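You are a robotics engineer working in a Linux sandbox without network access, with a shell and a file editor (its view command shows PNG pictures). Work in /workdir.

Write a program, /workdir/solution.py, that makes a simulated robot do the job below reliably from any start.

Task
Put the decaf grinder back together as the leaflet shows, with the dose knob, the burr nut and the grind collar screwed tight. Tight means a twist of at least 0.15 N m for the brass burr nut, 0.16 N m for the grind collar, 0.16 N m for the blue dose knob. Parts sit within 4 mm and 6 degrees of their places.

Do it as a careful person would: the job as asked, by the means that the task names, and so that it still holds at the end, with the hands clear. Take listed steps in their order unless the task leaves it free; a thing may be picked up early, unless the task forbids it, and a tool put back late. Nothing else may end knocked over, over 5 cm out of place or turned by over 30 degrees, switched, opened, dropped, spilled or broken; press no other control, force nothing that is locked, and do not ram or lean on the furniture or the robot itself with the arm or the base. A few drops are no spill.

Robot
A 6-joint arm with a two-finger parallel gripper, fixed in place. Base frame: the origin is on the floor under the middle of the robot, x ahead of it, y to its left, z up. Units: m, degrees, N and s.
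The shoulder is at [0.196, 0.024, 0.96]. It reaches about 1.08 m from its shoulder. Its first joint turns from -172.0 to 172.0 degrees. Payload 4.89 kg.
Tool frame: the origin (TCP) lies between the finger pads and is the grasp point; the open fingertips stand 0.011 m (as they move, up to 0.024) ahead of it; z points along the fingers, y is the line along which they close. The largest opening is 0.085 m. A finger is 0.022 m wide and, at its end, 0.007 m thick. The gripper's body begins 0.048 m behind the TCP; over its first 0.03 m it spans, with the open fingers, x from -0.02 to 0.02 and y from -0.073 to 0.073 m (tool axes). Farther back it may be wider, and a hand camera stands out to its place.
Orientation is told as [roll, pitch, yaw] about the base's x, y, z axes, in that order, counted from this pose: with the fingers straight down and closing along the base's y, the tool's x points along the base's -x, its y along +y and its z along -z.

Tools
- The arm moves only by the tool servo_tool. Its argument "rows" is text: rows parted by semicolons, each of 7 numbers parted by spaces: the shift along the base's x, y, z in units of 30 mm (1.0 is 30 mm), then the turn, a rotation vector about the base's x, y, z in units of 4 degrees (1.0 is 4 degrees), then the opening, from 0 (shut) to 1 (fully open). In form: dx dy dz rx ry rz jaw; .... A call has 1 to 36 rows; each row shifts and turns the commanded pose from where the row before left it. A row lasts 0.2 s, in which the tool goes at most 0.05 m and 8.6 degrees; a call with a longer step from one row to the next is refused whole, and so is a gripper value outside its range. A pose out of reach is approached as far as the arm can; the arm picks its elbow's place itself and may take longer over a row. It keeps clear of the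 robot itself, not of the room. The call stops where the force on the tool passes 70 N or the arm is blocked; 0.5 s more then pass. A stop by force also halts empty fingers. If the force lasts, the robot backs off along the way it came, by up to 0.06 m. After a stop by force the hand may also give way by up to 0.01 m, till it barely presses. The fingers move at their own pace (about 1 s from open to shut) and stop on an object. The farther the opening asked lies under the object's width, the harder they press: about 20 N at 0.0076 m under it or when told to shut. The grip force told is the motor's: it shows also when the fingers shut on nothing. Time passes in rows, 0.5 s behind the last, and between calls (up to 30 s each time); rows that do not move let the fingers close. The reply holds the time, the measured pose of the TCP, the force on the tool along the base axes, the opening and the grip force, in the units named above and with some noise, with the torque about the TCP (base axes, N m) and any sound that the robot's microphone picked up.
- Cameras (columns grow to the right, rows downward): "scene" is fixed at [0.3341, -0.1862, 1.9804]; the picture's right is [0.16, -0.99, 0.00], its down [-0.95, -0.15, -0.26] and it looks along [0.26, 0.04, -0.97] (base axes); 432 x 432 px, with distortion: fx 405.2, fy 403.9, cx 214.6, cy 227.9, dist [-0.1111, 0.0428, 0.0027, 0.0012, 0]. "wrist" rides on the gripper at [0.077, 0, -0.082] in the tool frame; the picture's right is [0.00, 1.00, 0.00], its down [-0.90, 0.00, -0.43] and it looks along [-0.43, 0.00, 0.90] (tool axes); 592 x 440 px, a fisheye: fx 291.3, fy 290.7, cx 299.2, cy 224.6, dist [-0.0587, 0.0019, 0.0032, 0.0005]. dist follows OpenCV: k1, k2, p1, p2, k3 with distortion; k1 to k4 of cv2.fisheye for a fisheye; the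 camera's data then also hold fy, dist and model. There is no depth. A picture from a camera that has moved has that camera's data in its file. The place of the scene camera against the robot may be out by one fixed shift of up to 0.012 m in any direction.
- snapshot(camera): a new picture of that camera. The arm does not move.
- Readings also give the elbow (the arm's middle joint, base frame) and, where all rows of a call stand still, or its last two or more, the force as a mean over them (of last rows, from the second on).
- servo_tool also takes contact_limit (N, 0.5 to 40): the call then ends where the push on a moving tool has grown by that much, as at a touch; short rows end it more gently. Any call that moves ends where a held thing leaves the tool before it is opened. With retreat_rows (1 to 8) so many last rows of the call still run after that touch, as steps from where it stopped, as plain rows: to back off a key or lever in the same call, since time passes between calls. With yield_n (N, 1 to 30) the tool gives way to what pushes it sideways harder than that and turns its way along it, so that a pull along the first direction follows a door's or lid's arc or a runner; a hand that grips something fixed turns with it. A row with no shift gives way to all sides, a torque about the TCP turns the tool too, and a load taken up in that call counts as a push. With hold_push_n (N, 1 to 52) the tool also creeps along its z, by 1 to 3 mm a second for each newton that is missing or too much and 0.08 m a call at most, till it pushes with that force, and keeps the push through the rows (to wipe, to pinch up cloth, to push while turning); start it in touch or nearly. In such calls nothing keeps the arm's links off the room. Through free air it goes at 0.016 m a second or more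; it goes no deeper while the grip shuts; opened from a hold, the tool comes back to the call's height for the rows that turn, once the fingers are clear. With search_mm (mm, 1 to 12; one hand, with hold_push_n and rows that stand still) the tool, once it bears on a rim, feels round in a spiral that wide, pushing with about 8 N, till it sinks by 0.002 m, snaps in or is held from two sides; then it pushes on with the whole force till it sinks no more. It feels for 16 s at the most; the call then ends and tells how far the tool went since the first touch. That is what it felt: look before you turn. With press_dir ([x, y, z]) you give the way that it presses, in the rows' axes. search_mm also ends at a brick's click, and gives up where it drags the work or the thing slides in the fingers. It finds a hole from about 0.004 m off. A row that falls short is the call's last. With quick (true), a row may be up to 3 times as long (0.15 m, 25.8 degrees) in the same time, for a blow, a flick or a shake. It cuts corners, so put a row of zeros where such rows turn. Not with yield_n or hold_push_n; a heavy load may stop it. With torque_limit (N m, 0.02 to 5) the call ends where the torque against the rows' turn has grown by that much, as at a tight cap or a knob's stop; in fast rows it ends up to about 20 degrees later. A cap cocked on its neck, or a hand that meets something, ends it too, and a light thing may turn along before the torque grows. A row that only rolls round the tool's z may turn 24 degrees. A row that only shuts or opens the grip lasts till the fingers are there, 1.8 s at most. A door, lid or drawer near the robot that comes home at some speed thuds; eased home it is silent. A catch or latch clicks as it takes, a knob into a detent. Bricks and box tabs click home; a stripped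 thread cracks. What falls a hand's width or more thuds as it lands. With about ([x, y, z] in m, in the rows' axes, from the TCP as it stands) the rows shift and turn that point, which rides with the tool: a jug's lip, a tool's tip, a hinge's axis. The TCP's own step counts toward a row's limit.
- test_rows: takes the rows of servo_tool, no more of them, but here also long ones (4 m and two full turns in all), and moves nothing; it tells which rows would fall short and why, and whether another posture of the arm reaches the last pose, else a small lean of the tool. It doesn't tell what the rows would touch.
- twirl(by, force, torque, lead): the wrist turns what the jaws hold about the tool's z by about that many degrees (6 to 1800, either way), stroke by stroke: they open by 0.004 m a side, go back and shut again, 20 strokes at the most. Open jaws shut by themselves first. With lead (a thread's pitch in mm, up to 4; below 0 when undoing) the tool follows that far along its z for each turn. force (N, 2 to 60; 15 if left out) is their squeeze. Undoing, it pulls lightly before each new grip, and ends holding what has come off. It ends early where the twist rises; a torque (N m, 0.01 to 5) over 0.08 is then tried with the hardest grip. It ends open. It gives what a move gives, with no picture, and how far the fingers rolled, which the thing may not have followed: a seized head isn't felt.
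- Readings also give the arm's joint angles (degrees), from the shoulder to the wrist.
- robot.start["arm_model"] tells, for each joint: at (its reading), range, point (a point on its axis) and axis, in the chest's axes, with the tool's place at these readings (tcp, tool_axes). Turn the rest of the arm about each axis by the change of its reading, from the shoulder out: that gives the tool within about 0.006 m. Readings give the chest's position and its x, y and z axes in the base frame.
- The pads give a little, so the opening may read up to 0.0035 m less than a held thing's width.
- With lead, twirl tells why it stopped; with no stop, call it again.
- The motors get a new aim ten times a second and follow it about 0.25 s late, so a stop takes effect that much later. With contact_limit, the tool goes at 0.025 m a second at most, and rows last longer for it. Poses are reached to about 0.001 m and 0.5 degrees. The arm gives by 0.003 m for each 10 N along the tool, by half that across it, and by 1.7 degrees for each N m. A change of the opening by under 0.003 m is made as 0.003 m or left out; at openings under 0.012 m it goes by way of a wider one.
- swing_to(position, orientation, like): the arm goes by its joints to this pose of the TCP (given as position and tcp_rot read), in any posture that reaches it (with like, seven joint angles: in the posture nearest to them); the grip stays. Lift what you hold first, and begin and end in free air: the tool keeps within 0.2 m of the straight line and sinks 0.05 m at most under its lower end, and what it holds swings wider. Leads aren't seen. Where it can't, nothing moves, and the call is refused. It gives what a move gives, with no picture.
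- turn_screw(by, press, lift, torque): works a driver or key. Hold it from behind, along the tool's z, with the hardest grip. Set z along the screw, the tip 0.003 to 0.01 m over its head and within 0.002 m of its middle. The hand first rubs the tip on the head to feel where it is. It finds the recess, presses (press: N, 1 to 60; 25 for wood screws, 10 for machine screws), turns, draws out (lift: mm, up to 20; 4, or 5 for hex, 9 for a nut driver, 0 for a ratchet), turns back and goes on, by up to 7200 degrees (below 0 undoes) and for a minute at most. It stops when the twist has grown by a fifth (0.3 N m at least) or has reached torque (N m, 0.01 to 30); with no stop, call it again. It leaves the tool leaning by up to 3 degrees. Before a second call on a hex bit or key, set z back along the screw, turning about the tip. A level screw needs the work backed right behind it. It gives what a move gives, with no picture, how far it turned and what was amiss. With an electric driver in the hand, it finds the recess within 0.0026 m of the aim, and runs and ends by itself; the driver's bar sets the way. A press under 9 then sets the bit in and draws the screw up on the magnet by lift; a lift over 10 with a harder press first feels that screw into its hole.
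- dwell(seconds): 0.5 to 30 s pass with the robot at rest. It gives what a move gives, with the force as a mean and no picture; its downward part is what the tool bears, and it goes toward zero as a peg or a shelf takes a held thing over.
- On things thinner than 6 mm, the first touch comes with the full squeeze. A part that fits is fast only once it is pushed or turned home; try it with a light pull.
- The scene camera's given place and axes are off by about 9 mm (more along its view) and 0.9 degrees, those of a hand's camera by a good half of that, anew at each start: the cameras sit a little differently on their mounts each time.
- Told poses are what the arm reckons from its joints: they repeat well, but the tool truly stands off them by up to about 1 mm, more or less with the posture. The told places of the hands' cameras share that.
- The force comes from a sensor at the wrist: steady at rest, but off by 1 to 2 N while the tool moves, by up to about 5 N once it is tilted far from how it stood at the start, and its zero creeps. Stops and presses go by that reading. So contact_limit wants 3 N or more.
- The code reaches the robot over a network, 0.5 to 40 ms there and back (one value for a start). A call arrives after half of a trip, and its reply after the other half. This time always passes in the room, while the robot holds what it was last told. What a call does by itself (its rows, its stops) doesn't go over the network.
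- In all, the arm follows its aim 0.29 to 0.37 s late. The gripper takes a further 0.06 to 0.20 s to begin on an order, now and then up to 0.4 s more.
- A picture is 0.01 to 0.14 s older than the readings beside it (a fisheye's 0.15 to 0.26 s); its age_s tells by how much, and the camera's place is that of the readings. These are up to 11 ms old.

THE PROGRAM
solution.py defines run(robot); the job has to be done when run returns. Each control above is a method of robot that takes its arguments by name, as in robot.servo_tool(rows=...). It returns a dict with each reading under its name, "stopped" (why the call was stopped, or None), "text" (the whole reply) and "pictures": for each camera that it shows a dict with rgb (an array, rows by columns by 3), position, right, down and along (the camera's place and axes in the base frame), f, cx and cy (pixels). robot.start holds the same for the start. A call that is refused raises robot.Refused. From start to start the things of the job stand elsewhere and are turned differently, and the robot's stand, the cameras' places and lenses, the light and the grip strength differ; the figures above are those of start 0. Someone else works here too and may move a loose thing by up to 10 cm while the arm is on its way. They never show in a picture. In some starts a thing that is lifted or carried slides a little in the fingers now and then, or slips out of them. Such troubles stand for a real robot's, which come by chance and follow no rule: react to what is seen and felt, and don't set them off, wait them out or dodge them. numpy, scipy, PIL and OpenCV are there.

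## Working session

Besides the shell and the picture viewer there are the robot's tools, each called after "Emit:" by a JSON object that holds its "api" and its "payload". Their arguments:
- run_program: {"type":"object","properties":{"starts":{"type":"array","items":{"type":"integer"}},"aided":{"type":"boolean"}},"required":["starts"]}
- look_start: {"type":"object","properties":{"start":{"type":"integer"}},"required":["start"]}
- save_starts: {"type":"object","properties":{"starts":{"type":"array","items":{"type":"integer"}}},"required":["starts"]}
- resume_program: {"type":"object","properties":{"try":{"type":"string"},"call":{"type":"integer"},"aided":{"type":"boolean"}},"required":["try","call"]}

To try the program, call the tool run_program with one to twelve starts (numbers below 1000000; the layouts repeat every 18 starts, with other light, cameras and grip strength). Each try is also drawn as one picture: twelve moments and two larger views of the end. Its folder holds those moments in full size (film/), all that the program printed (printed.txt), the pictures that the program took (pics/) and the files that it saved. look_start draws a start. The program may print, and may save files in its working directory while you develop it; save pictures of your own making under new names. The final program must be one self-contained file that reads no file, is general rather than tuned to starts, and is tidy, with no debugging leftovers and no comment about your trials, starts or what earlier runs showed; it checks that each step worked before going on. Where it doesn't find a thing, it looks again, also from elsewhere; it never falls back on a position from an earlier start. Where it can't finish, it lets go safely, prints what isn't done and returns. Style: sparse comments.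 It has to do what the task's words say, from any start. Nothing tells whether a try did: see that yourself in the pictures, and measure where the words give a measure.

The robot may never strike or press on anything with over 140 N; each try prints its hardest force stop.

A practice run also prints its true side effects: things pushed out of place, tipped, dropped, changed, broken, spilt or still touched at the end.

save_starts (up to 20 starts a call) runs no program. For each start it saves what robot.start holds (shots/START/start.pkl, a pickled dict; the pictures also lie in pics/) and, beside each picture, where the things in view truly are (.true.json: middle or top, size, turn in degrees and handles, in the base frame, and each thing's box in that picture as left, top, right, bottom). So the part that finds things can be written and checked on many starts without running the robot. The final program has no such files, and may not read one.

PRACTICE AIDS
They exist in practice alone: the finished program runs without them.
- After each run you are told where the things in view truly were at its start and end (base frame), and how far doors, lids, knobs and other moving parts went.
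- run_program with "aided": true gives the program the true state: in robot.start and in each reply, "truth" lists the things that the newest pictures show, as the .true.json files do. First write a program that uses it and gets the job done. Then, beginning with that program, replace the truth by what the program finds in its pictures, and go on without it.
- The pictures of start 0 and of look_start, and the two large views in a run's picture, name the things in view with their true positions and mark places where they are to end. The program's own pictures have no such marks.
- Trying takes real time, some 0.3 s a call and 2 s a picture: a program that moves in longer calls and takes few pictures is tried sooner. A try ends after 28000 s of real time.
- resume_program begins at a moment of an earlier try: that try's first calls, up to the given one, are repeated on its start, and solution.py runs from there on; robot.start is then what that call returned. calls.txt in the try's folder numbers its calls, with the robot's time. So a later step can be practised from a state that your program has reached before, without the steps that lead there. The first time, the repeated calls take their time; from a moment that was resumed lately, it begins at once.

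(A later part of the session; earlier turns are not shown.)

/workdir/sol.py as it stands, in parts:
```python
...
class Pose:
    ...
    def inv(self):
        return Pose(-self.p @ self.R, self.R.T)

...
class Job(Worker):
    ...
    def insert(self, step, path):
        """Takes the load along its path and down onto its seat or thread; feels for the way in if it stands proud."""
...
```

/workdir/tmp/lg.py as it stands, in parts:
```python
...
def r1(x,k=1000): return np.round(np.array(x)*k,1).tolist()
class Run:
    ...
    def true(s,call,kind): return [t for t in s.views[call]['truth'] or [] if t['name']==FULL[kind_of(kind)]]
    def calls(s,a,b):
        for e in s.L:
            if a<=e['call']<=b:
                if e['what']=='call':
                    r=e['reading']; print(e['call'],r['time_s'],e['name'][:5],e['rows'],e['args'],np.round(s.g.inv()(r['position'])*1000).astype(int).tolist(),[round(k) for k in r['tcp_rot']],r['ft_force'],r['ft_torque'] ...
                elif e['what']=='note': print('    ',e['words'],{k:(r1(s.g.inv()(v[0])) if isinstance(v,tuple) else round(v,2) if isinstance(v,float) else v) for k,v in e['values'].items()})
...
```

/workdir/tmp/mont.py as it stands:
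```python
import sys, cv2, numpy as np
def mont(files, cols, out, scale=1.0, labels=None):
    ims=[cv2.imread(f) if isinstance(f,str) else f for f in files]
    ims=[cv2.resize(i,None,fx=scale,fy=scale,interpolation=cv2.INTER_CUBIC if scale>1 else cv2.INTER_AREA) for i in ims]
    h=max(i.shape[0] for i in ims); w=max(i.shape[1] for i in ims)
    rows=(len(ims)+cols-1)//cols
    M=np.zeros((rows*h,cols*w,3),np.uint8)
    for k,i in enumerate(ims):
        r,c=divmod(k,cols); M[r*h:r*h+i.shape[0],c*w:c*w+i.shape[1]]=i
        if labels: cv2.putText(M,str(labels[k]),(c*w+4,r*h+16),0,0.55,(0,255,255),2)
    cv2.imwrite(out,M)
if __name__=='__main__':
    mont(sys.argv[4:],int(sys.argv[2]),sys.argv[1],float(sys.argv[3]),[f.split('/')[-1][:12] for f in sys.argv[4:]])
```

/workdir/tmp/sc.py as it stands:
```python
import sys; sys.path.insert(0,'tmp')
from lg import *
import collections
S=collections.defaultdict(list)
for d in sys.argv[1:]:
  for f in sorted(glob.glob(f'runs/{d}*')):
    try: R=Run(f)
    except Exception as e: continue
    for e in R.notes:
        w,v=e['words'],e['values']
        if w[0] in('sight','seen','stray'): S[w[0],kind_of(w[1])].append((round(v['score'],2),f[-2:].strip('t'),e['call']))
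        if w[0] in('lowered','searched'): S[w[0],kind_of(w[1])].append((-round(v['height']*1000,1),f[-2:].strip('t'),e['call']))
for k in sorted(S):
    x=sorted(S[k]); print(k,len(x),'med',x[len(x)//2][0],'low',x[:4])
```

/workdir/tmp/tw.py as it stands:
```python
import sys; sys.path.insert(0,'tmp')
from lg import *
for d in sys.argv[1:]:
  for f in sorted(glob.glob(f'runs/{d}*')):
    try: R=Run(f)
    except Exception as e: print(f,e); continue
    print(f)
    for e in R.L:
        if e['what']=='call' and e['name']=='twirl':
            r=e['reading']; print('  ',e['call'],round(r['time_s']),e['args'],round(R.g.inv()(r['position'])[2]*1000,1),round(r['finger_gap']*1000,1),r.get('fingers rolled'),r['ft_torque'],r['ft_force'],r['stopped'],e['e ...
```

```bash
cd /workdir
python3 - <<'EOF'
import sys; sys.path.insert(0,'tmp')
from lg import *
R=Run('015_start75')
print([(e['name'],e['call']) for e in R.states])
c=[e['call'] for e in R.states if e['name']=='collar'][0]
R.calls(c,c+50)
EOF
```

```text
[('pan', 27), ('star', 90), ('sweeper', 129), ('knob', 151), ('ring', 172), ('doser lid', 209), ('burr', 250), ('nut', 266), ('spring 1', 292), ('spring 2', 315), ('spring 3', 359), ('carrier', 381), ('collar', 397)]
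397 1089.0 servo 1 {} [0, 0, 290] [0, 0, -30] [-1.7, -0.3, 0.0] [0.04, -0.23, 0.03] 49.3  
398 1093.0 servo 15 {} [98, 266, 158] [0, 0, -37] [-1.2, 0.0, 0.0] [0.01, -0.16, 0.02] 49.3  
     ('sight', 'collar') {'score': 0.74, 'newest': 0.74, 'pose': [53.3, 299.0, 0.1], 'old': [53.5, 299.4, 0.2], 'perched': False}
400 1095.2 servo 5 {} [54, 300, 96] [0, 0, -30] [-1.5, -0.6, 0.4] [0.07, -0.22, 0.01] 68.4  
     ('sight', 'collar') {'score': 0.76, 'newest': 0.77, 'pose': [53.3, 298.8, 0.3], 'old': [53.3, 299.0, 0.1], 'perched': False}
402 1096.4 servo 2 {} [53, 298, 96] [0, 0, -30] [-1.7, -0.6, 0.1] [0.08, -0.23, 0.02] 68.4  
403 1098.6 servo 8 {'contact_limit': 5} [53, 298, 62] [0, 0, -30] [-1.8, -0.6, 0.5] [0.07, -0.26, 0.03] 68.4  
404 1100.5 servo 1 {} [53, 299, 62] [0, 0, -30] [-2.4, -0.8, 2.8] [0.34, -0.38, -0.09] 55.7  
     ('gripped', 'collar') {'pose': [52.8, 298.5, 0.6], 'old': [53.1, 298.3, 0.3], 'tool': [52.7, 298.5, 61.8]}
406 1108.1 servo 33 {} [0, 0, 313] [0, 0, -45] [-1.5, 0.1, -6.2] [-0.02, -0.2, 0.02] 55.7  
     ('hover', 'collar') {'pose': [-0.0, -0.3, 251.5], 'old': [-0.0, -0.3, 251.6]}
408 1109.5 servo 2 {} [-1, -1, 314] [0, 0, -45] [-1.7, -0.3, -5.9] [0.04, -0.21, 0.01] 55.7  
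409 1110.6 servo 2 {} [1, 1, 313] [0, 0, -45] [-2.0, -0.4, -5.9] [0.03, -0.26, 0.02] 55.7  
410 1111.6 servo 2 {} [0, -1, 313] [1, 0, -45] [-1.7, 0.0, -6.0] [-0.02, -0.24, 0.01] 55.7  
411 1112.7 servo 2 {} [0, 0, 313] [0, 0, -45] [-1.7, -0.5, -5.8] [0.07, -0.24, 0.03] 55.7  
412 1116.2 servo 15 {'contact_limit': 4} [0, 0, 251] [0, 0, -45] [-1.6, -0.8, -3.6] [0.04, -0.07, -0.01] 55.1 stopped in row 15: the force on the tool changed by as much  
     ('lowered', 'collar') {'height': np.float64(0.0), 'pose': [-0.1, 0.3, 189.6]}
413 1120.3 servo 2 {'hold_push_n': 8, 'search_mm': 4, 'press_dir': [0, 0, -1]} [0, 0, 251] [0, 0, -45] [-3.2, -0.4, -2.9] [0.16, -0.26, -0.01] 55.1 stopped in row 2: it sank and bears again, or is held from t ['the tool went since the first touch: [0.0001, 0.0, -0.0002]']
     ('searched', 'collar') {'height': np.float64(0.0), 'pose': [-0.3, 0.3, 189.5]}
414 1121.7 servo 10 {} [0, 0, 286] [0, 0, -45] [-1.4, -0.2, -0.6] [0.0, -0.2, 0.02] 28.4 stopped in row 5: the held thing left the tool; the commande 
415 1123.5 servo 1 {} [0, 0, 286] [0, 0, -45] [-1.4, -0.2, 0.0] [0.02, -0.19, 0.01] 62.1  
416 1125.4 servo 6 {} [0, 0, 336] [0, 0, -45] [-2.0, -0.3, -0.1] [0.03, -0.28, 0.01] 62.1  
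417 1127.7 servo 7 {} [42, -142, 342] [0, 0, -15] [-1.9, 0.1, 0.5] [-0.01, -0.26, 0.02] 62.1  
419 1130.3 servo 9 {} [7, 97, 343] [0, 0, -15] [-1.7, -1.0, 0.0] [0.13, -0.23, 0.02] 62.1  
421 1132.2 servo 6 {} [54, -14, 342] [0, 0, -14] [-1.6, 0.0, 0.1] [0.0, -0.21, 0.0] 62.1  
     ('sight', 'collar') {'score': 0.74, 'newest': 0.76, 'pose': [0.4, 0.1, 184.5], 'old': [0.2, 0.2, 184.6], 'perched': True}
423 1134.6 servo 5 {} [0, 0, 281] [0, 0, -15] [-1.5, -0.2, -0.1] [0.02, -0.23, 0.02] 67.9  
     ('sight', 'collar') {'score': 0.74, 'newest': 0.73, 'pose': [0.2, 0.0, 184.6], 'old': [0.4, 0.1, 184.5], 'perched': True}
425 1137.2 servo 8 {'contact_limit': 5} [1, 0, 246] [0, 0, -15] [-2.0, -0.1, 0.3] [0.01, -0.29, 0.0] 67.9  
426 1139.1 servo 1 {} [1, 0, 247] [0, 0, -15] [-1.7, -0.8, 0.2] [0.34, -0.34, 0.0] 56.0  
     ('gripped', 'collar') {'pose': [0.0, -0.1, 184.7], 'old': [0.2, -0.1, 184.6], 'tool': [0.4, -0.2, 246.5]}
428 1140.8 servo 8 {} [1, 1, 292] [0, 0, -15] [-1.8, -0.4, -0.1] [0.07, -0.25, 0.01] 17.7 stopped in row 5: the held thing left the tool; the commande 
429 1143.7 servo 11 {'contact_limit': 4} [1, 0, 241] [0, 0, -15] [-1.6, -0.4, 0.5] [0.05, -0.23, 0.04] 0.0  
430 1149.3 servo 1 {} [1, 0, 242] [0, 0, -15] [-1.8, -0.1, 2.9] [0.02, -0.22, 0.02] 6.4  
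431 1151.2 servo 6 {} [0, 0, 292] [0, 0, -15] [-1.8, -0.3, 0.2] [0.04, -0.24, 0.02] 62.9  
432 1153.5 servo 6 {} [7, 97, 342] [0, 0, -15] [-1.6, -0.1, 0.0] [0.01, -0.22, 0.02] 62.9  
434 1155.6 servo 7 {} [-40, -87, 342] [0, 0, -15] [-1.6, -0.1, 0.1] [0.0, -0.22, 0.03] 62.9  
436 1157.5 servo 6 {} [55, -13, 343] [0, 0, -15] [-1.6, -0.4, 0.4] [0.05, -0.22, 0.02] 62.9  
     ('sight', 'collar') {'score': 0.73, 'newest': 0.74, 'pose': [0.3, 0.2, 184.2], 'old': [0.6, 0.3, 184.6], 'perched': True}
438 1159.9 servo 5 {} [0, -1, 280] [0, 0, -15] [-1.6, -0.7, 0.2] [0.1, -0.22, 0.03] 68.7  
     ('sight', 'collar') {'score': 0.74, 'newest': 0.73, 'pose': [0.2, -0.0, 184.3], 'old': [0.3, 0.2, 184.2], 'perched': True}
440 1162.5 servo 8 {'contact_limit': 5} [0, -1, 246] [0, 0, -15] [-1.7, -0.6, 0.7] [0.08, -0.24, 0.04] 68.7  
441 1164.5 servo 1 {} [0, 0, 246] [0, 0, -15] [-1.5, -0.7, 0.7] [-0.22, -0.13, 0.07] 55.1  
     ('gripped', 'collar') {'pose': [-0.1, -0.0, 184.7], 'old': [0.1, -0.2, 184.3], 'tool': [0.3, -0.2, 246.6]}
443 1166.3 servo 8 {} [0, 0, 291] [0, 0, -15] [-2.3, 0.0, -0.1] [0.01, -0.31, 0.03] 6.7 stopped in row 5: the held thing left the tool; the commande 
444 1168.9 servo 10 {'contact_limit': 4} [0, 0, 241] [0, 0, -15] [-2.0, -0.3, 0.6] [0.04, -0.27, 0.02] 0.0  
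445 1174.6 servo 1 {} [0, -1, 242] [0, 0, -15] [-1.7, 0.1, 3.1] [0.0, -0.24, 0.03] 6.4  
446 1176.4 servo 6 {} [0, -1, 291] [0, 0, -15] [-2.0, 0.2, 0.0] [-0.02, -0.3, 0.02] 62.1  
447 1178.7 servo 6 {} [7, 96, 342] [0, 0, -15] [-1.8, -0.5, 0.0] [0.06, -0.25, 0.01] 62.1  
```

View /workdir/runs/015_start75/film.png

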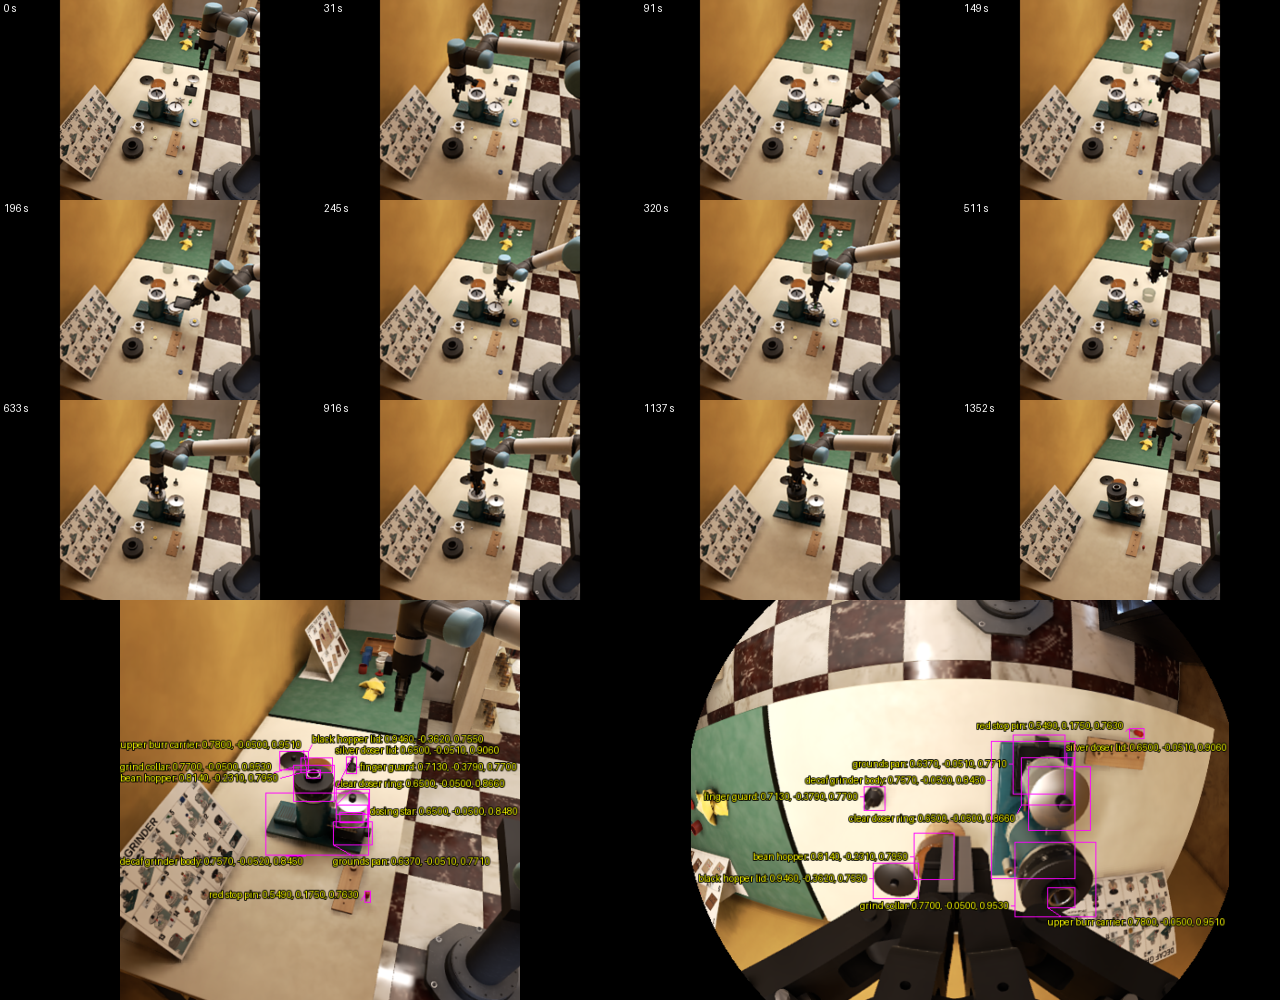

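```bash
cd /workdir && cat src/45_find.py && python3 - <<'EOF'
import sys; sys.path.insert(0,'tmp')
from lg import *
R=Run('015_start75')
for c in (405,407,418,420):
    print(c,[ (r1(R.g.inv()(t.get('middle'))),t.get('turn')) for t in R.true(c,'collar')], r1(R.g.inv()(R.views[c]['tool'][0])))
print([e['reading']['gripper_force'] for e in R.L if e['what']=='call' and e['call'] in (404,406,412,413,426)])
EOF
```

```text
TRUST = 0.6


class Sweep:
    """What several views show on level planes over a patch of the table."""
    CELL, LEVEL = 2 * MM, 4 * MM

    def __init__(self, views, frame, xs, ys):
        self.views, self.frame, self.cache = views, frame, {}
        self.x, self.y = (lo + np.arange(math.ceil((hi - lo) / self.CELL / 8) * 8) * self.CELL for lo, hi in (xs, ys))

    def layer(self, level, tone):
        """One plane's map of a tone, or its two maps of edge directions."""
        if (level, tone) not in self.cache:
            size = (len(self.x), len(self.y))
            x, y = np.meshgrid(self.x.reshape(-1, 4).mean(1), self.y.reshape(-1, 4).mean(1))
            P = self.frame(np.stack([x, y, 0 * x + level * self.LEVEL], -1))
            total = np.zeros((2 if tone else 3,) + size[::-1], np.float32)
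            for v in self.views:
                d = v.camera.p - P
                w = ramp(d[..., 2] / np.linalg.norm(d, axis=2), 0.6, 0.95) * (0.3 / np.linalg.norm(d, axis=2)) ** 2
                if w.any():
                    uv = cv2.resize(np.float32(v.project(P)), size)
                    w = cv2.resize(np.float32(w), size) * cv2.remap(v.open, uv, None, cv2.INTER_NEAREST)
                    flat = cv2.remap(v.tone(tone) if tone else v.soft, uv, None, cv2.INTER_LINEAR)
                    for sums, values in zip(total, (1, flat) if tone else (1, *edge_directions(flat))):
                        sums += w * values
            self.cache[level, tone] = [np.pad(k / (total[0] + 0.2), 70) for k in total[1:]]
        return self.cache[level, tone]

    def gather(self, P, tone, weights):
        total = np.zeros((len(self.y), len(self.x)), np.float32)
        for (i, j, k), w in zip(np.round(P / (self.CELL, self.CELL, self.LEVEL)).astype(int), weights):
            for plane, weight in zip(self.layer(k, tone), w):
                cv2.scaleAdd(plane[70 + j:70 + j + len(self.y), 70 + i:70 + i + len(self.x)], weight, total, total)
        return np.maximum(total / len(P), 0)

    def score(self, shape, pose):
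        """How well the shape, posed so, fits at each cell."""
        P, T, skins = shape.from_above(pose.R[2])
        scores = [self.gather(pose(Q), tone, np.ones((len(Q), 1))) for tone, Q in skins.items()]
        if 'coil' not in skins:
            scores.append(self.gather(pose(P), None, -doubled(T @ pose.R.T)))
        return np.prod(scores, axis=0) ** (1 / len(scores))

    def candidates(self, shape, poses, count):
        best, which = np.full((len(self.y), len(self.x)), -1.0), 0
        for k, pose in enumerate(poses):
            score = self.score(shape, pose)
            best, which = np.maximum(best, score), np.where(score > best, k, which)
        rows, cols = np.nonzero(best >= cv2.dilate(best, np.ones((9, 9), np.uint8)))
        order = np.argsort(-best[rows, cols])[:count]
        return [(best[j, i], self.frame * poses[which[j, i]].moved(vec(self.x[i], self.y[j])))
                for j, i in zip(rows[order], cols[order])]


def best_views(views, P, count=4):
    def worth(v):
        d = v.camera.p - P.mean(0)
        return ramp(v.shows(P).mean(), 0.2, 0.9) * (ramp(unit(d)[2], 0.45, 0.9) + 0.01) / norm(d)

    ranked = sorted(views, key=worth, reverse=True)[:count]
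    return [v for v in ranked if worth(v) > 0.05 * worth(ranked[0])]


def likeness(shape, pose, views, trust=0.0):
    """How well the edges and the colours of a shape show at a pose, up to 1; trust is the share that edges alone earn."""
    edges, rims, tones = [], [], []
    for v in views:
        eye = pose.inv()(v.camera.p)
        P, T = shape.outline(eye)
        uv, across = across_edges(lambda Q: v.project(pose(Q)), P, T)
        shown = sample(v.open, uv, cv2.INTER_NEAREST) > 0
        cover = v.paint(shape.solids, pose)
        rim = sample(cover, uv + 2 * across, cv2.INTER_NEAREST) != sample(cover, uv - 2 * across, cv2.INTER_NEAREST)
        strength = (sample(v.grain, uv) * doubled(across)).sum(1)
        edges.append(strength[shown])
        rims.append(strength[shown & rim])
        for tone in sorted(set(shape.tones) - {''}):
            Q = thinned(shape.skin[shape.tones == tone], 150)
            uv = v.project(pose(Q[~shape.hides(Q, eye)]))
            tones.append(sample(v.tone(tone), uv)[sample(v.open, uv, cv2.INTER_NEAREST) > 0])

    def mean(lists):
        return float(sum(k.sum() for k in lists) / (sum(map(len, lists)) + 8))

    return (mean(edges) + mean(rims)) / 2 * (min(trust + mean(tones) / 0.45, 1) if tones else 1)


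def refine(shape, pose, views, reaches=(6, 4, 3, 2, 1.5), rise=0.3 * MM, tip=1e-4):
    """The pose that fits the edges best; rise and tip tell how far its height and its tilt are in doubt."""
    def place(x):
        return pose.turned(cv2.Rodrigues(np.radians(x[3:]))[0], pose(shape.middle)).moved(x[:3])

    targets = [(v, lambda x, v=v: v.camera.inv() * place(x), shape.outline, v.open) for v in views]
    return place(fit_edges(targets, np.zeros(6), (3 * MM, 3 * MM, rise, tip, tip, 4), reaches)[0])


def sag(shape, pose, view, pivot, axis, keyed):
    """The pose of a held thing that may have slid down, tipped about an axis or, if it is keyed, turned."""
    def place(x):
        return pose.turned(spin(axis, x[1]) @ spin(UP, x[2]), pivot).moved(x[0] * UP)

    target = (view, lambda x: view.camera.inv() * place(x), shape.outline, view.open)
    freedoms = [(0, 0)] + [(3, 0)] * int(shape.radius > 22 * MM) + [(0, 4)] * keyed
    best = (0.3, pose)
    for (tip, turn), z in itertools.product(freedoms, (0, -4, -8)):
        for yaw in {0, -1.5 * turn, 1.5 * turn}:
            x = fit_edges([target], (z * MM, 0, yaw), (4 * MM, tip + 0.001, turn + 0.001), (4, 3, 2, 1.5))[0]
            score = likeness(shape, place(x), [view], TRUST) - 8 * abs(x[0]) - 0.015 * (tip + turn)
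            best = max(best, (score, place(x)), key=lambda fit: fit[0])
    return best[1]


def match_outline(shape, poses, views, reach=6 * MM, rises=(0,)):
    """The best of the poses, shifted so that the shape covers what looks like a coil; and how well it does."""
    steps = np.arange(-reach, reach, reach / 20)
    shifts = np.stack(np.meshgrid(steps, steps, rises), -1).reshape(-1, 3)
    best = (-1.0, None)
    for pose in poses:
        scores = []
        for v in views:
            middle = pose(shape.middle)
            half = int(1.6 * shape.radius * v.focal[0] / norm(middle - v.camera.p)) + 3
            centre, uv = v.project(middle), v.project(middle + shifts)
            fine = np.zeros((8 * half + 4,) * 2, np.uint8)
            hull = cv2.convexHull(np.int32(np.round((v.project(pose(shape.corners)) - centre + half) * 4 + 1.5)))
            cv2.polylines(cv2.fillConvexPoly(fine, hull, 255), [hull], True, 255, 7)
            cover = cv2.resize(np.float32(fine), None, fx=0.25, fy=0.25, interpolation=cv2.INTER_AREA)
            slack = int(abs(uv - centre).max()) + 2
            patch = cv2.getRectSubPix(v.tone('coil') * v.open, (2 * (half + slack) + 1,) * 2, tuple(centre))
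            match = cv2.matchTemplate(patch, cv2.GaussianBlur(cover, (0, 0), 1.8), cv2.TM_CCOEFF_NORMED)
            scores.append(sample(match, uv - centre + slack, cv2.INTER_CUBIC))
        score = np.mean(scores, axis=0)
        if score.max() > best[0]:
            best = (float(score.max()), pose.moved(shifts[score.argmax()]))
    return bestTraceback (most recent call last):
  File "<stdin>", line 5, in <module>
  File "/workdir/sol.py", line 80, in __call__
    return np.asarray(points, float) @ self.R.T + self.p
           ~~~~~~~~~~~~~~~~~~~~~~~~~~^~~~~~~~~~
ValueError: matmul: Input operand 0 does not have enough dimensions (has 0, gufunc core with signature (n?,k),(k,m?)->(n?,m?) requires 1)
```

```bash
cd /workdir && cat src/20_shapes.py src/25_parts.py src/30_view.py
```

```text
class Solid:
    def hull(self):
        return np.vstack([points for points, _ in self.edges(UP, 2 * MM)])


class Round(Solid):
    """A cylinder or cone about a vertical axis, with an optional bore; given in mm."""

    def __init__(self, z0, z1, r, top=None, bore=0.0, wall=None, at=(0, 0), tone=None):
        self.z0, self.z1, self.tone = z0 * MM, z1 * MM, tone
        self.at = vec(*at) * MM
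        self.outer = np.array([r, r if top is None else top]) * MM
        self.inner = np.full(2, bore * MM) if wall is None else self.outer - wall * MM

    def distance(self, P):
        r, z = np.hypot(P[..., 0] - self.at[0], P[..., 1] - self.at[1]), P[..., 2]
        t = np.clip((z - self.z0) / (self.z1 - self.z0), 0, 1)
        side = r - self.outer[0] - t * (self.outer[1] - self.outer[0])
        if self.inner.any():
            side = np.maximum(side, self.inner[0] + t * (self.inner[1] - self.inner[0]) - r)
        return signed_length(side, np.maximum(self.z0 - z, z - self.z1))

    def ring(self, r, z, step):
        a = np.linspace(0, 2 * np.pi, int(np.clip(2 * np.pi * r / step, 12, 72)), endpoint=False)
        out = np.c_[np.cos(a), np.sin(a), 0 * a]
        return self.at + z * UP + r * out, np.cross(UP, out)

    def edges(self, eye, step):
        found = [self.ring(r, z, step) for radii in (self.outer, self.inner)
                 for r, z in zip(radii, (self.z0, self.z1)) if r > 0]
        d = eye - self.at
        r_eye = self.outer[0] + (d[2] - self.z0) / (self.z1 - self.z0) * (self.outer[1] - self.outer[0])
        cosine = r_eye / max(math.hypot(d[0], d[1]), 1e-9)
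        if abs(cosine) < 1:
            for side in (-1, 1):
                out = toward(heading(d) + side * math.degrees(math.acos(cosine)))
                found.append(segment(self.at + out * self.outer[0] + self.z0 * UP,
                                     self.at + out * self.outer[1] + self.z1 * UP, step))
        return found

    def skin(self, step):
        n = max(1, int((self.z1 - self.z0) / step))
        rings = [(self.outer[0] + t * (self.outer[1] - self.outer[0]), self.z0 + t * (self.z1 - self.z0))
                 for t in (np.arange(n) + 0.5) / n]
        for k, z in enumerate((self.z0, self.z1)):
            n = max(1, int((self.outer[k] - self.inner[k]) / step))
            rings += [(self.inner[k] + t * (self.outer[k] - self.inner[k]), z) for t in (np.arange(n) + 0.5) / n]
        return np.vstack([self.ring(r, z, step)[0] for r, z in rings])


class Block(Solid):
    """A box, turned by yaw about the vertical axis; given in mm."""

    def __init__(self, xs, ys, zs, yaw=0.0, tone=None):
        self.span = np.sort(np.array([xs, ys, zs], float), axis=1) * MM
        self.R, self.tone = spin(UP, yaw), tone

    def distance(self, P):
        Q = abs(P @ self.R - self.span.mean(1)) - np.ptp(self.span, axis=1) / 2
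        return signed_length(signed_length(Q[..., 0], Q[..., 1]), Q[..., 2])

    def edges(self, eye, step):
        found = []
        for k in range(3):
            for i, j in ((0, 0), (0, 1), (1, 0), (1, 1)):
                ends = np.zeros((2, 3))
                ends[:, k] = self.span[k]
                ends[:, k - 1], ends[:, k - 2] = self.span[k - 1, i], self.span[k - 2, j]
                found.append(segment(*ends @ self.R.T, step))
        return found

    def skin(self, step):
        counts = np.maximum(1, np.ptp(self.span, axis=1) // step).astype(int)
        inner = [lo + (np.arange(n) + 0.5) / n * (hi - lo) for (lo, hi), n in zip(self.span, counts)]
        faces = [np.stack(np.meshgrid(*inner[:k], self.span[k], *inner[k + 1:]), -1).reshape(-1, 3) for k in range(3)]
        return np.vstack(faces) @ self.R.T


def signed_length(a, b):
    return np.where((a > 0) & (b > 0), np.sqrt(a * a + b * b), np.maximum(a, b))


def segment(a, b, step):
    n = max(1, int(norm(b - a) / step))
    return a + ((np.arange(n) + 0.5) / n)[:, None] * (b - a), np.tile(unit(b - a), (n, 1))


class Shape:
    """A union of rounds and blocks."""

    def __init__(self, *solids, step=2.5, clear=False):
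        self.solids, self.step, self.clear = solids, step * MM, clear
        skins = [s.skin(self.step) for s in solids]
        self.skin = np.vstack(skins)
        self.tones = np.concatenate([[s.tone or ''] * len(k) for s, k in zip(solids, skins)])
        self.corners = np.vstack([p for s in solids for p, _ in s.edges(UP, self.step)])
        self.middle = (self.corners.min(0) + self.corners.max(0)) / 2
        self.radius = np.linalg.norm(self.corners - self.middle, axis=1).max()
        self.height = self.corners[:, 2].max()
        self.seen = {}

    def distance(self, P):
        return functools.reduce(np.minimum, (s.distance(P) for s in self.solids))

    def hides(self, P, eye, margin=-0.1 * MM):
        if self.clear:
            return np.zeros(len(P), bool)
        rays = eye - P
        rays /= np.linalg.norm(rays, axis=1, keepdims=True)
        steps = np.geomspace(0.8 * MM, 2 * self.radius, 36)
        return (self.distance(np.float32(P[:, None] + steps[:, None] * rays[:, None])) < margin).any(1)

    def outline(self, eye):
        """Points and directions of the edges that show from eye."""
        P, T = map(np.vstack, zip(*[e for s in self.solids for e in s.edges(eye, self.step)]))
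        shown = ~self.hides(P, eye)
        return P[shown], T[shown]

    def from_above(self, up):
        """Some of the level edges, and some points of each tone, that show from the direction up."""
        key = tuple(np.round(up, 3))
        if key not in self.seen:
            P, T = self.outline(3 * up)
            level = thinned(np.flatnonzero(abs(T @ up) < 0.7), 80)
            shown = ~self.hides(self.skin, 3 * up)
            self.seen[key] = P[level], T[level], {tone: thinned(self.skin[shown & (self.tones == tone)], 24)
                                                  for tone in sorted(set(self.tones) - {''})}
        return self.seen[key]


@functools.cache
def finger_shape(gap_mm):
    """The gripper's fingers and links in the tool frame."""
    half, tip = gap_mm / 2, tip_reach(gap_mm * MM) / MM
    solids = [Block((-20, 20), (-40, 40), (-100, -62))]
    for s in (-1, 1):
        solids += [Block((-11, 11), (s * half, s * (half + 7)), (tip - 38, tip - 0.7)),
                   Block((-7.5, 7.5), (s * (half + 7), s * (half + 12)), (tip - 43, tip - 9)),
                   Block((-13, 13), (s * half, s * (half + 31)), (tip - 60, tip - 43)),
                   Block((-19, 19), (s * min(half, 12 + 0.3 * half), s * min(half + 44, 73)), (-85, tip - 60))]
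    return Shape(*solids, step=5)


@functools.cache
def hand_balls(gap_mm):
    """Centres and radii of balls that cover the hand with its camera, in the tool frame."""
    fingers = finger_shape(gap_mm)
    points = np.vstack([fingers.corners, fingers.skin[fingers.skin[:, 2] > -20 * MM]])
    balls = np.array([(85, 0, -93, 25), (60, 0, -105, 25), (-50, 0, -95, 27), (0, 0, -100, 42), (0, 0, -130, 45)]) * MM
    return np.vstack([points, balls[:, :3]]), np.r_[np.zeros(len(points)), balls[:, 3]]


def pad_edges(gap):
    """The edges of the finger pads that the camera sees against the background, in the tool frame."""
    half, tip = gap / MM / 2, tip_reach(gap) / MM
    ends = [((-11, half + 0.3, tip - 34), (-11, half + 0.3, tip - 5)), ((-7, half, tip), (7, half, tip)),
            ((10, half + 1, tip - 1.8), (10, half + 6, tip - 1.8)), ((11, half + 6.8, tip - 34), (11, half + 6.8, tip - 3))]
    lines = [segment(vec(*a) * (MM, s * MM, MM), vec(*b) * (MM, s * MM, MM), 1.5 * MM) for a, b in ends for s in (-1, 1)]
    return tuple(map(np.vstack, zip(*lines)))


# The grinder's frame lies on the table under the tower; x points from the doser to the tower.
DOSER = vec(-120, 0) * MM
BOSS = vec(0, -69) * MM
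POSTS = [toward(a) * 44 * MM for a in (0, 120, 240)]
GRINDER = Shape(
    Block((-170, 143.5), (-74, 74), (6, 15)),
    Block((55, 128), (-40, 40), (15, 45)),
    Block((-80, -50), (-22, 22), (72, 92)),
    Block((-69.5, -52), (-13.5, 13.5), (128, 150.5)),
    Block((-168, -66), (-50, -46), (15, 19)),
    Block((-168, -66), (46, 50), (15, 19)),
    *[Block((-150, -45), (s * 27, s * 33), (53.5, 59)) for s in (-1, 1)],
    Round(15, 168, 56),
    Round(168, 171, 53.4),
    Round(171, 187.5, 53.4, bore=35.1),
    Round(171, 207, 3.5),
    Round(146, 172, 9, bore=3.6, at=(0, -69)),
    Round(84.5, 95, 47, at=(-120, 0)),
    Round(95, 108.3, 42.2, bore=40.2, at=(-120, 0)),
    Round(95, 147, 3.7, at=(-120, 0)),
    *[Round(187.5, 210.5, 2, at=p[:2] / MM) for p in POSTS], step=4)
LEAFLET_ROOM = Shape(*[Block((135 + 0.33 * z, 350), (60, 640), (z, z + 46)) for z in range(0, 275, 46)], step=60)
WALL = Shape(Block((415, 500), (-700, 700), (0, 800)), step=100)
TABLE_TOP = Shape(Block((-290, 410), (-600, 600), (-4, 0)), step=20, clear=True)
def lid_shape(r, tone):
    return Shape(Round(0, 5.3, r - 6), Round(5.3, 8, r, tone=tone), Round(8, 10.5, r, top=10.2, tone=tone),
                 Round(10.5, 28.3, 10.2, tone='dark'), step=2)


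SHAPES = {
    'grinder': GRINDER,
    'leaflet': LEAFLET_ROOM,
    'wall': WALL,
    'pan': Shape(Block((-47.5, 47.5), (-44.5, 44.5), (3, 14.5), tone='dark'), Block((-43, 43), (-40, 40), (0, 3)),
                 Block((-66, -47.5), (-10.5, 10.5), (3, 26), tone='dark')),
    'star': Shape(Round(0, 26, 10.9, bore=4), *[Block((9, 38), (-1.3, 1.3), (0, 12), a) for a in range(0, 360, 60)],
                  step=1.5),
    'sweeper': Shape(Round(0, 15.4, 10.9, bore=4.1, tone='green'),
                     *[Block((9, 36.2), (-4.3, 4.3), (0, 2.6), a, tone='green') for a in (90, 270)], step=1.5),
    'knob': Shape(Round(0, 12.5, 11.9, bore=4, tone='blue'), step=1),
    'ring': Shape(Round(0, 62, 46.8, bore=44.2), clear=True),
    'doser lid': lid_shape(49, None),
    'burr': Shape(Round(0, 11.6, 31.8), Round(11.6, 25.5, 10.9, bore=4, tone='brass'), step=1.5),
    'nut': Shape(Round(0, 12.5, 9.8, bore=4, tone='brass'), step=1),
    'spring': Shape(Round(0, 16, 5.6, tone='coil'), step=1),
    'carrier': Shape(Round(0, 25, 31.3, bore=14.8), Round(25, 53.7, 20.3, bore=14.8),
                     *[Round(20, 25, 7.7, bore=3.4, at=p[:2] / MM) for p in POSTS],
                     *[Block((30, 39), (-5.4, 5.4), (20, 25), heading(p)) for p in POSTS], step=1.5),
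    'collar': Shape(Round(0, 38, 58.7, bore=21.2, tone='dark'), Round(38, 57.8, 26.9, bore=21.2, tone='dark')),
    'pin': Shape(Round(0, 22.5, 2.9), Round(22.5, 44.5, 6.6, tone='red'), step=1),
    'hopper': Shape(Round(0, 12.5, 12.8, bore=10, tone='amber'), Round(12.5, 33.5, 22.4, bore=10, tone='amber'),
                    Round(33.5, 70.3, 22.4, top=54.7, wall=2.8, tone='amber'),
                    Round(70.3, 99.8, 54.7, wall=2.8, tone='amber')),
    'guard': Shape(Round(0, 18.8, 19.3, tone='dark'), Round(18.8, 29, 19.3, top=5.6, tone='dark'),
                   Round(29, 59.8, 5.6, tone='dark'), step=1.5),
    'hopper lid': lid_shape(56.7, 'dark'),
    'board': Shape(Block((-85, 85), (-30, 30), (0, 8), tone='wood'), Round(8, 22, 10, at=(60, 0), tone='wood'),
                   *[Round(8, 16, 1.7, at=(x, 0)) for x in (-60, -20, 20)], step=3),
    'stand': Shape(Round(0, 5, 45, tone='wood'), Round(5, 13, 19, bore=14, tone='wood'), step=3),
}

# The turn, in degrees, after which a thing looks the same again; the other things are round.
PERIODS = {'pan': 360, 'star': 60, 'sweeper': 180, 'carrier': 120, 'board': 360}
REVERSIBLE = ('knob', 'nut', 'ring', 'spring')
# The tilts, about its y, at which a thing can lie on its side.
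TILTS = {'hopper': (60.5,), 'spring': (90,), 'pin': (90,), 'knob': (90,), 'nut': (90,), 'ring': (90,),
         'sweeper': (90,), 'guard': (90, 108.5)}
def told_camera(picture):
    u, _, vt = np.linalg.svd(np.array([picture[k] for k in ('right', 'down', 'along')], float).T)
    return Pose(picture['position'], u @ vt)


class View:
    """A picture of the hand's fisheye camera.

    Its masks mark the pixels within the lens's rim (frame), those clear of the hand as well (free),
    and those that no known thing covers either (open).
    """

    def __init__(self, picture, tool, gap, mount):
        self.rgb, self.tool, self.gap = picture['rgb'], tool, gap
        self.told = told_camera(picture)
        self.camera = self.told * mount
        self.focal = np.array([picture['f'], picture.get('fy', picture['f'])])
        self.centre = np.array([picture['cx'], picture['cy']])
        self.dist = picture['dist']
        self.soft = cv2.GaussianBlur(np.sqrt(self.rgb.astype(np.float32) / 255), (0, 0), 0.8)
        self.white = np.percentile(self.soft, 85, axis=(0, 1)).astype(np.float32)
        self.cache = {}
        rows, cols = self.rgb.shape[:2]
        v, u = np.mgrid[:rows, :cols]
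        self.frame = np.uint8((np.hypot(u - self.centre[0], v - self.centre[1]) < cols / 2 - 12) & (v > 2) & (v < rows - 3))
        hand = self.paint(finger_shape(round(gap / MM)).solids, tool)
        self.free = self.open = self.frame * (1 - cv2.dilate(hand, np.ones((5, 5), np.uint8)))

    def lens(self, Q):
        x, y, z = Q[..., 0], Q[..., 1], Q[..., 2]
        r = np.hypot(x, y) + 1e-12
        t = np.minimum(np.arctan2(r, z), 1.7)
        k, s = self.dist, t * t
        g = t * (1 + s * (k[0] + s * (k[1] + s * (k[2] + s * k[3])))) / r
        return np.stack([x * g, y * g], -1) * self.focal + self.centre

    def project(self, P):
        return self.lens((P - self.camera.p) @ self.camera.R)

    def shows(self, P):
        return sample(self.open, self.project(P), cv2.INTER_NEAREST) > 0

    def paint(self, solids, pose, mask=None, above=-math.inf):
        """The pixels that some solids cover, as far as they rise above a height."""
        mask = np.zeros(self.rgb.shape[:2], np.uint8) if mask is None else mask
        for solid in solids:
            uv = self.project(np.maximum(pose(solid.hull), (-math.inf, -math.inf, above)))
            cv2.fillConvexPoly(mask, cv2.convexHull(np.round(uv * 8).astype(np.int32)), 1, shift=3)
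        return mask

    def draw(self, shape, pose, mask):
        """Marks the pixels along a shape's edges."""
        key = (shape, pose.p.tobytes())
        if key not in self.cache:
            P, T = shape.outline(pose.inv()(self.camera.p))
            self.cache[key] = np.int32(np.round(self.project(pose(np.stack([P - T * shape.step, P + T * shape.step], 1)))))
        cv2.polylines(mask, self.cache[key], False, 1, 1)

    def find_white(self, table):
        """Takes the colour of the table top, given as points on it, for white."""
        uv = self.project(table[np.argsort(np.linalg.norm(table - self.camera.p, axis=1))[:len(table) // 3]])
        shown = sample(self.free, uv, cv2.INTER_NEAREST) > 0
        if shown.sum() > 20:
            self.white = np.percentile(sample(self.soft, uv[shown]), 75, axis=0).astype(np.float32)

    def tone(self, name):
        """How much each pixel looks like the named material, from 0 to 1."""
        if name not in self.cache:
            c = np.maximum(self.soft / self.white, 0.02)
            bright, red, blue = c.max(2), np.log(c[..., 0] / c[..., 1]), np.log(c[..., 2] / c[..., 1])
            self.cache[name] = {
                'dark': lambda: ramp(bright, 0.8, 0.6),
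                'red': lambda: ramp(red + blue, 0.05, 0.17) * ramp(red, 0.08, 0.18),
                'blue': lambda: ramp(blue - red, 0.1, 0.25) * ramp(blue, 0.03, 0.12),
                'green': lambda: ramp(red, -0.03, -0.1) * ramp(blue, -0.02, -0.09),
                'brass': lambda: ramp(blue, -0.08, -0.2) * ramp(red, -0.08, -0.02) * ramp(bright, 0.4, 0.55),
                'amber': lambda: ramp(red - blue, 0.08, 0.2) * ramp(bright, 0.4, 0.55),
                'wood': lambda: ramp(red - blue, 0.04, 0.1) * ramp(bright, 0.55, 0.7),
                'coil': lambda: ramp(busyness(c), 0.004, 0.024),
            }[name]()
        return self.cache[name]

    @property
    def grain(self):
        if 'grain' not in self.cache:
            self.cache['grain'] = np.dstack(edge_directions(self.soft))
        return self.cache['grain']

    def trace(self, uv, across, reach):
        """How far along `across` the strongest edge lies from each point, and its strength."""
        s = np.arange(-reach - 0.75, reach + 0.76, 0.25)
        line = uv[:, None] + s[:, None] * across[:, None]
        along = across[:, None, ::-1] * (1, -1)
        profile = sum(sample(self.soft, line + k * along, cv2.INTER_CUBIC) for k in (-1, 0, 1)) / 3
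        slope = np.linalg.norm(profile[:, 4:] - profile[:, :-4], axis=2)
        peak = slope[:, 1:-1] * ((slope[:, 1:-1] >= slope[:, 2:]) & (slope[:, 1:-1] >= slope[:, :-2]))
        s = s[3:-3]
        best = (peak * (1 - 0.5 * (s / (reach + 0.5)) ** 2)).argmax(1)
        return s[best], peak[np.arange(len(uv)), best]


def ramp(value, zero, one):
    return np.clip((value - zero) / (one - zero), 0, 1)


def gradient_products(image):
    gx, gy = (cv2.Sobel(image, cv2.CV_32F, k, 1 - k, scale=1 / 8) for k in (1, 0))
    return [cv2.transform(a * b, np.full((1, 3), 1 / 3)) for a, b in ((gx, gx), (gy, gy), (gx, gy))]


def edge_directions(image, faint=0.008):
    """Cosine and sine of twice the gradient's angle, fading where the image is flat."""
    xx, yy, xy = gradient_products(image)
    energy = xx + yy + faint ** 2
    return (xx - yy) / energy, 2 * xy / energy


def busyness(image):
    """Large where the image changes in all directions at once, as on a coil; small along plain edges."""
    xx, yy, xy = (cv2.GaussianBlur(k, (0, 0), 1.5) for k in gradient_products(image))
    return np.sqrt(np.maximum(xx + yy - np.hypot(xx - yy, 2 * xy), 0) / 2)


def doubled(n):
    return np.stack([n[:, 0] ** 2 - n[:, 1] ** 2, 2 * n[:, 0] * n[:, 1]], 1)


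def sample(image, uv, how=cv2.INTER_LINEAR):
    shape = uv.shape[:-1]
    flat = uv.reshape(-1, 2).astype(np.float32)
    padded = np.zeros((len(flat) // 1024 + 1, 1024, 2), np.float32)
    padded.reshape(-1, 2)[:len(flat)] = flat
    out = cv2.remap(image, padded, None, how)
    return out.reshape((-1,) + image.shape[2:])[:len(flat)].reshape(shape + image.shape[2:])


def across_edges(project, P, T):
    uv = project(P)
    t = project(P + T * 1e-4) - uv
    t /= np.linalg.norm(t, axis=-1, keepdims=True) + 1e-12
    return uv, t[..., ::-1] * (1, -1)


def fit_edges(targets, x, spread, reaches):
    """Moves model edges onto picture edges.

    Each target is (view, place, outline): place(x) is the model's pose in the camera's frame, and
    outline(eye) gives its edges. spread is how far each unknown may be expected from its first value.
    Returns the unknowns and the share of edge points that were matched.
    """
    x0, spread = np.array(x, float), np.array(spread, float)
    x, share = x0.copy(), 0.0
    for reach in reaches:
        matches, total = [], 0
        for view, place, outline, masked in targets:
            pose = place(x)
            P, T = outline(pose.inv().p)
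            uv, across = across_edges(lambda Q: view.lens(pose(Q)), P, T)
            if masked is not None:
                shown = sample(masked, uv, cv2.INTER_NEAREST) > 0
                P, uv, across = P[shown], uv[shown], across[shown]
            if len(P):
                shift, strength = view.trace(uv, across, reach)
                good = strength > 0.012
                total += len(P)
                matches.append((view, place, P[good], (uv + shift[:, None] * across)[good], across[good],
                                np.minimum(strength[good] / 0.04, 1)))
        if sum(len(m[2]) for m in matches) < 8:
            return x, 0.0

        def misses(y):
            return np.concatenate([((v.lens(place(y)(P)) - hit) * across).sum(1)
                                   for v, place, P, hit, across, _ in matches])

        trust = np.concatenate([m[5] for m in matches])
        r = misses(x)
        J = np.stack([(misses(x + d * 0.01) - r) / 0.01 for d in np.diag(spread)], 1)
        step = np.zeros(len(x))
        for width in np.geomspace(reach / 2, max(reach / 5, 0.4), 5):
            w = trust / (1 + ((r + J @ step) / width) ** 2)
            step = -np.linalg.solve(J.T @ (J * w[:, None]) + np.eye(len(x)), J.T @ (w * r) + (x - x0) / spread)
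        x = x + step * spread
        share = float((abs(r + J @ step) < 0.8).sum() / total)
    return x, share
```

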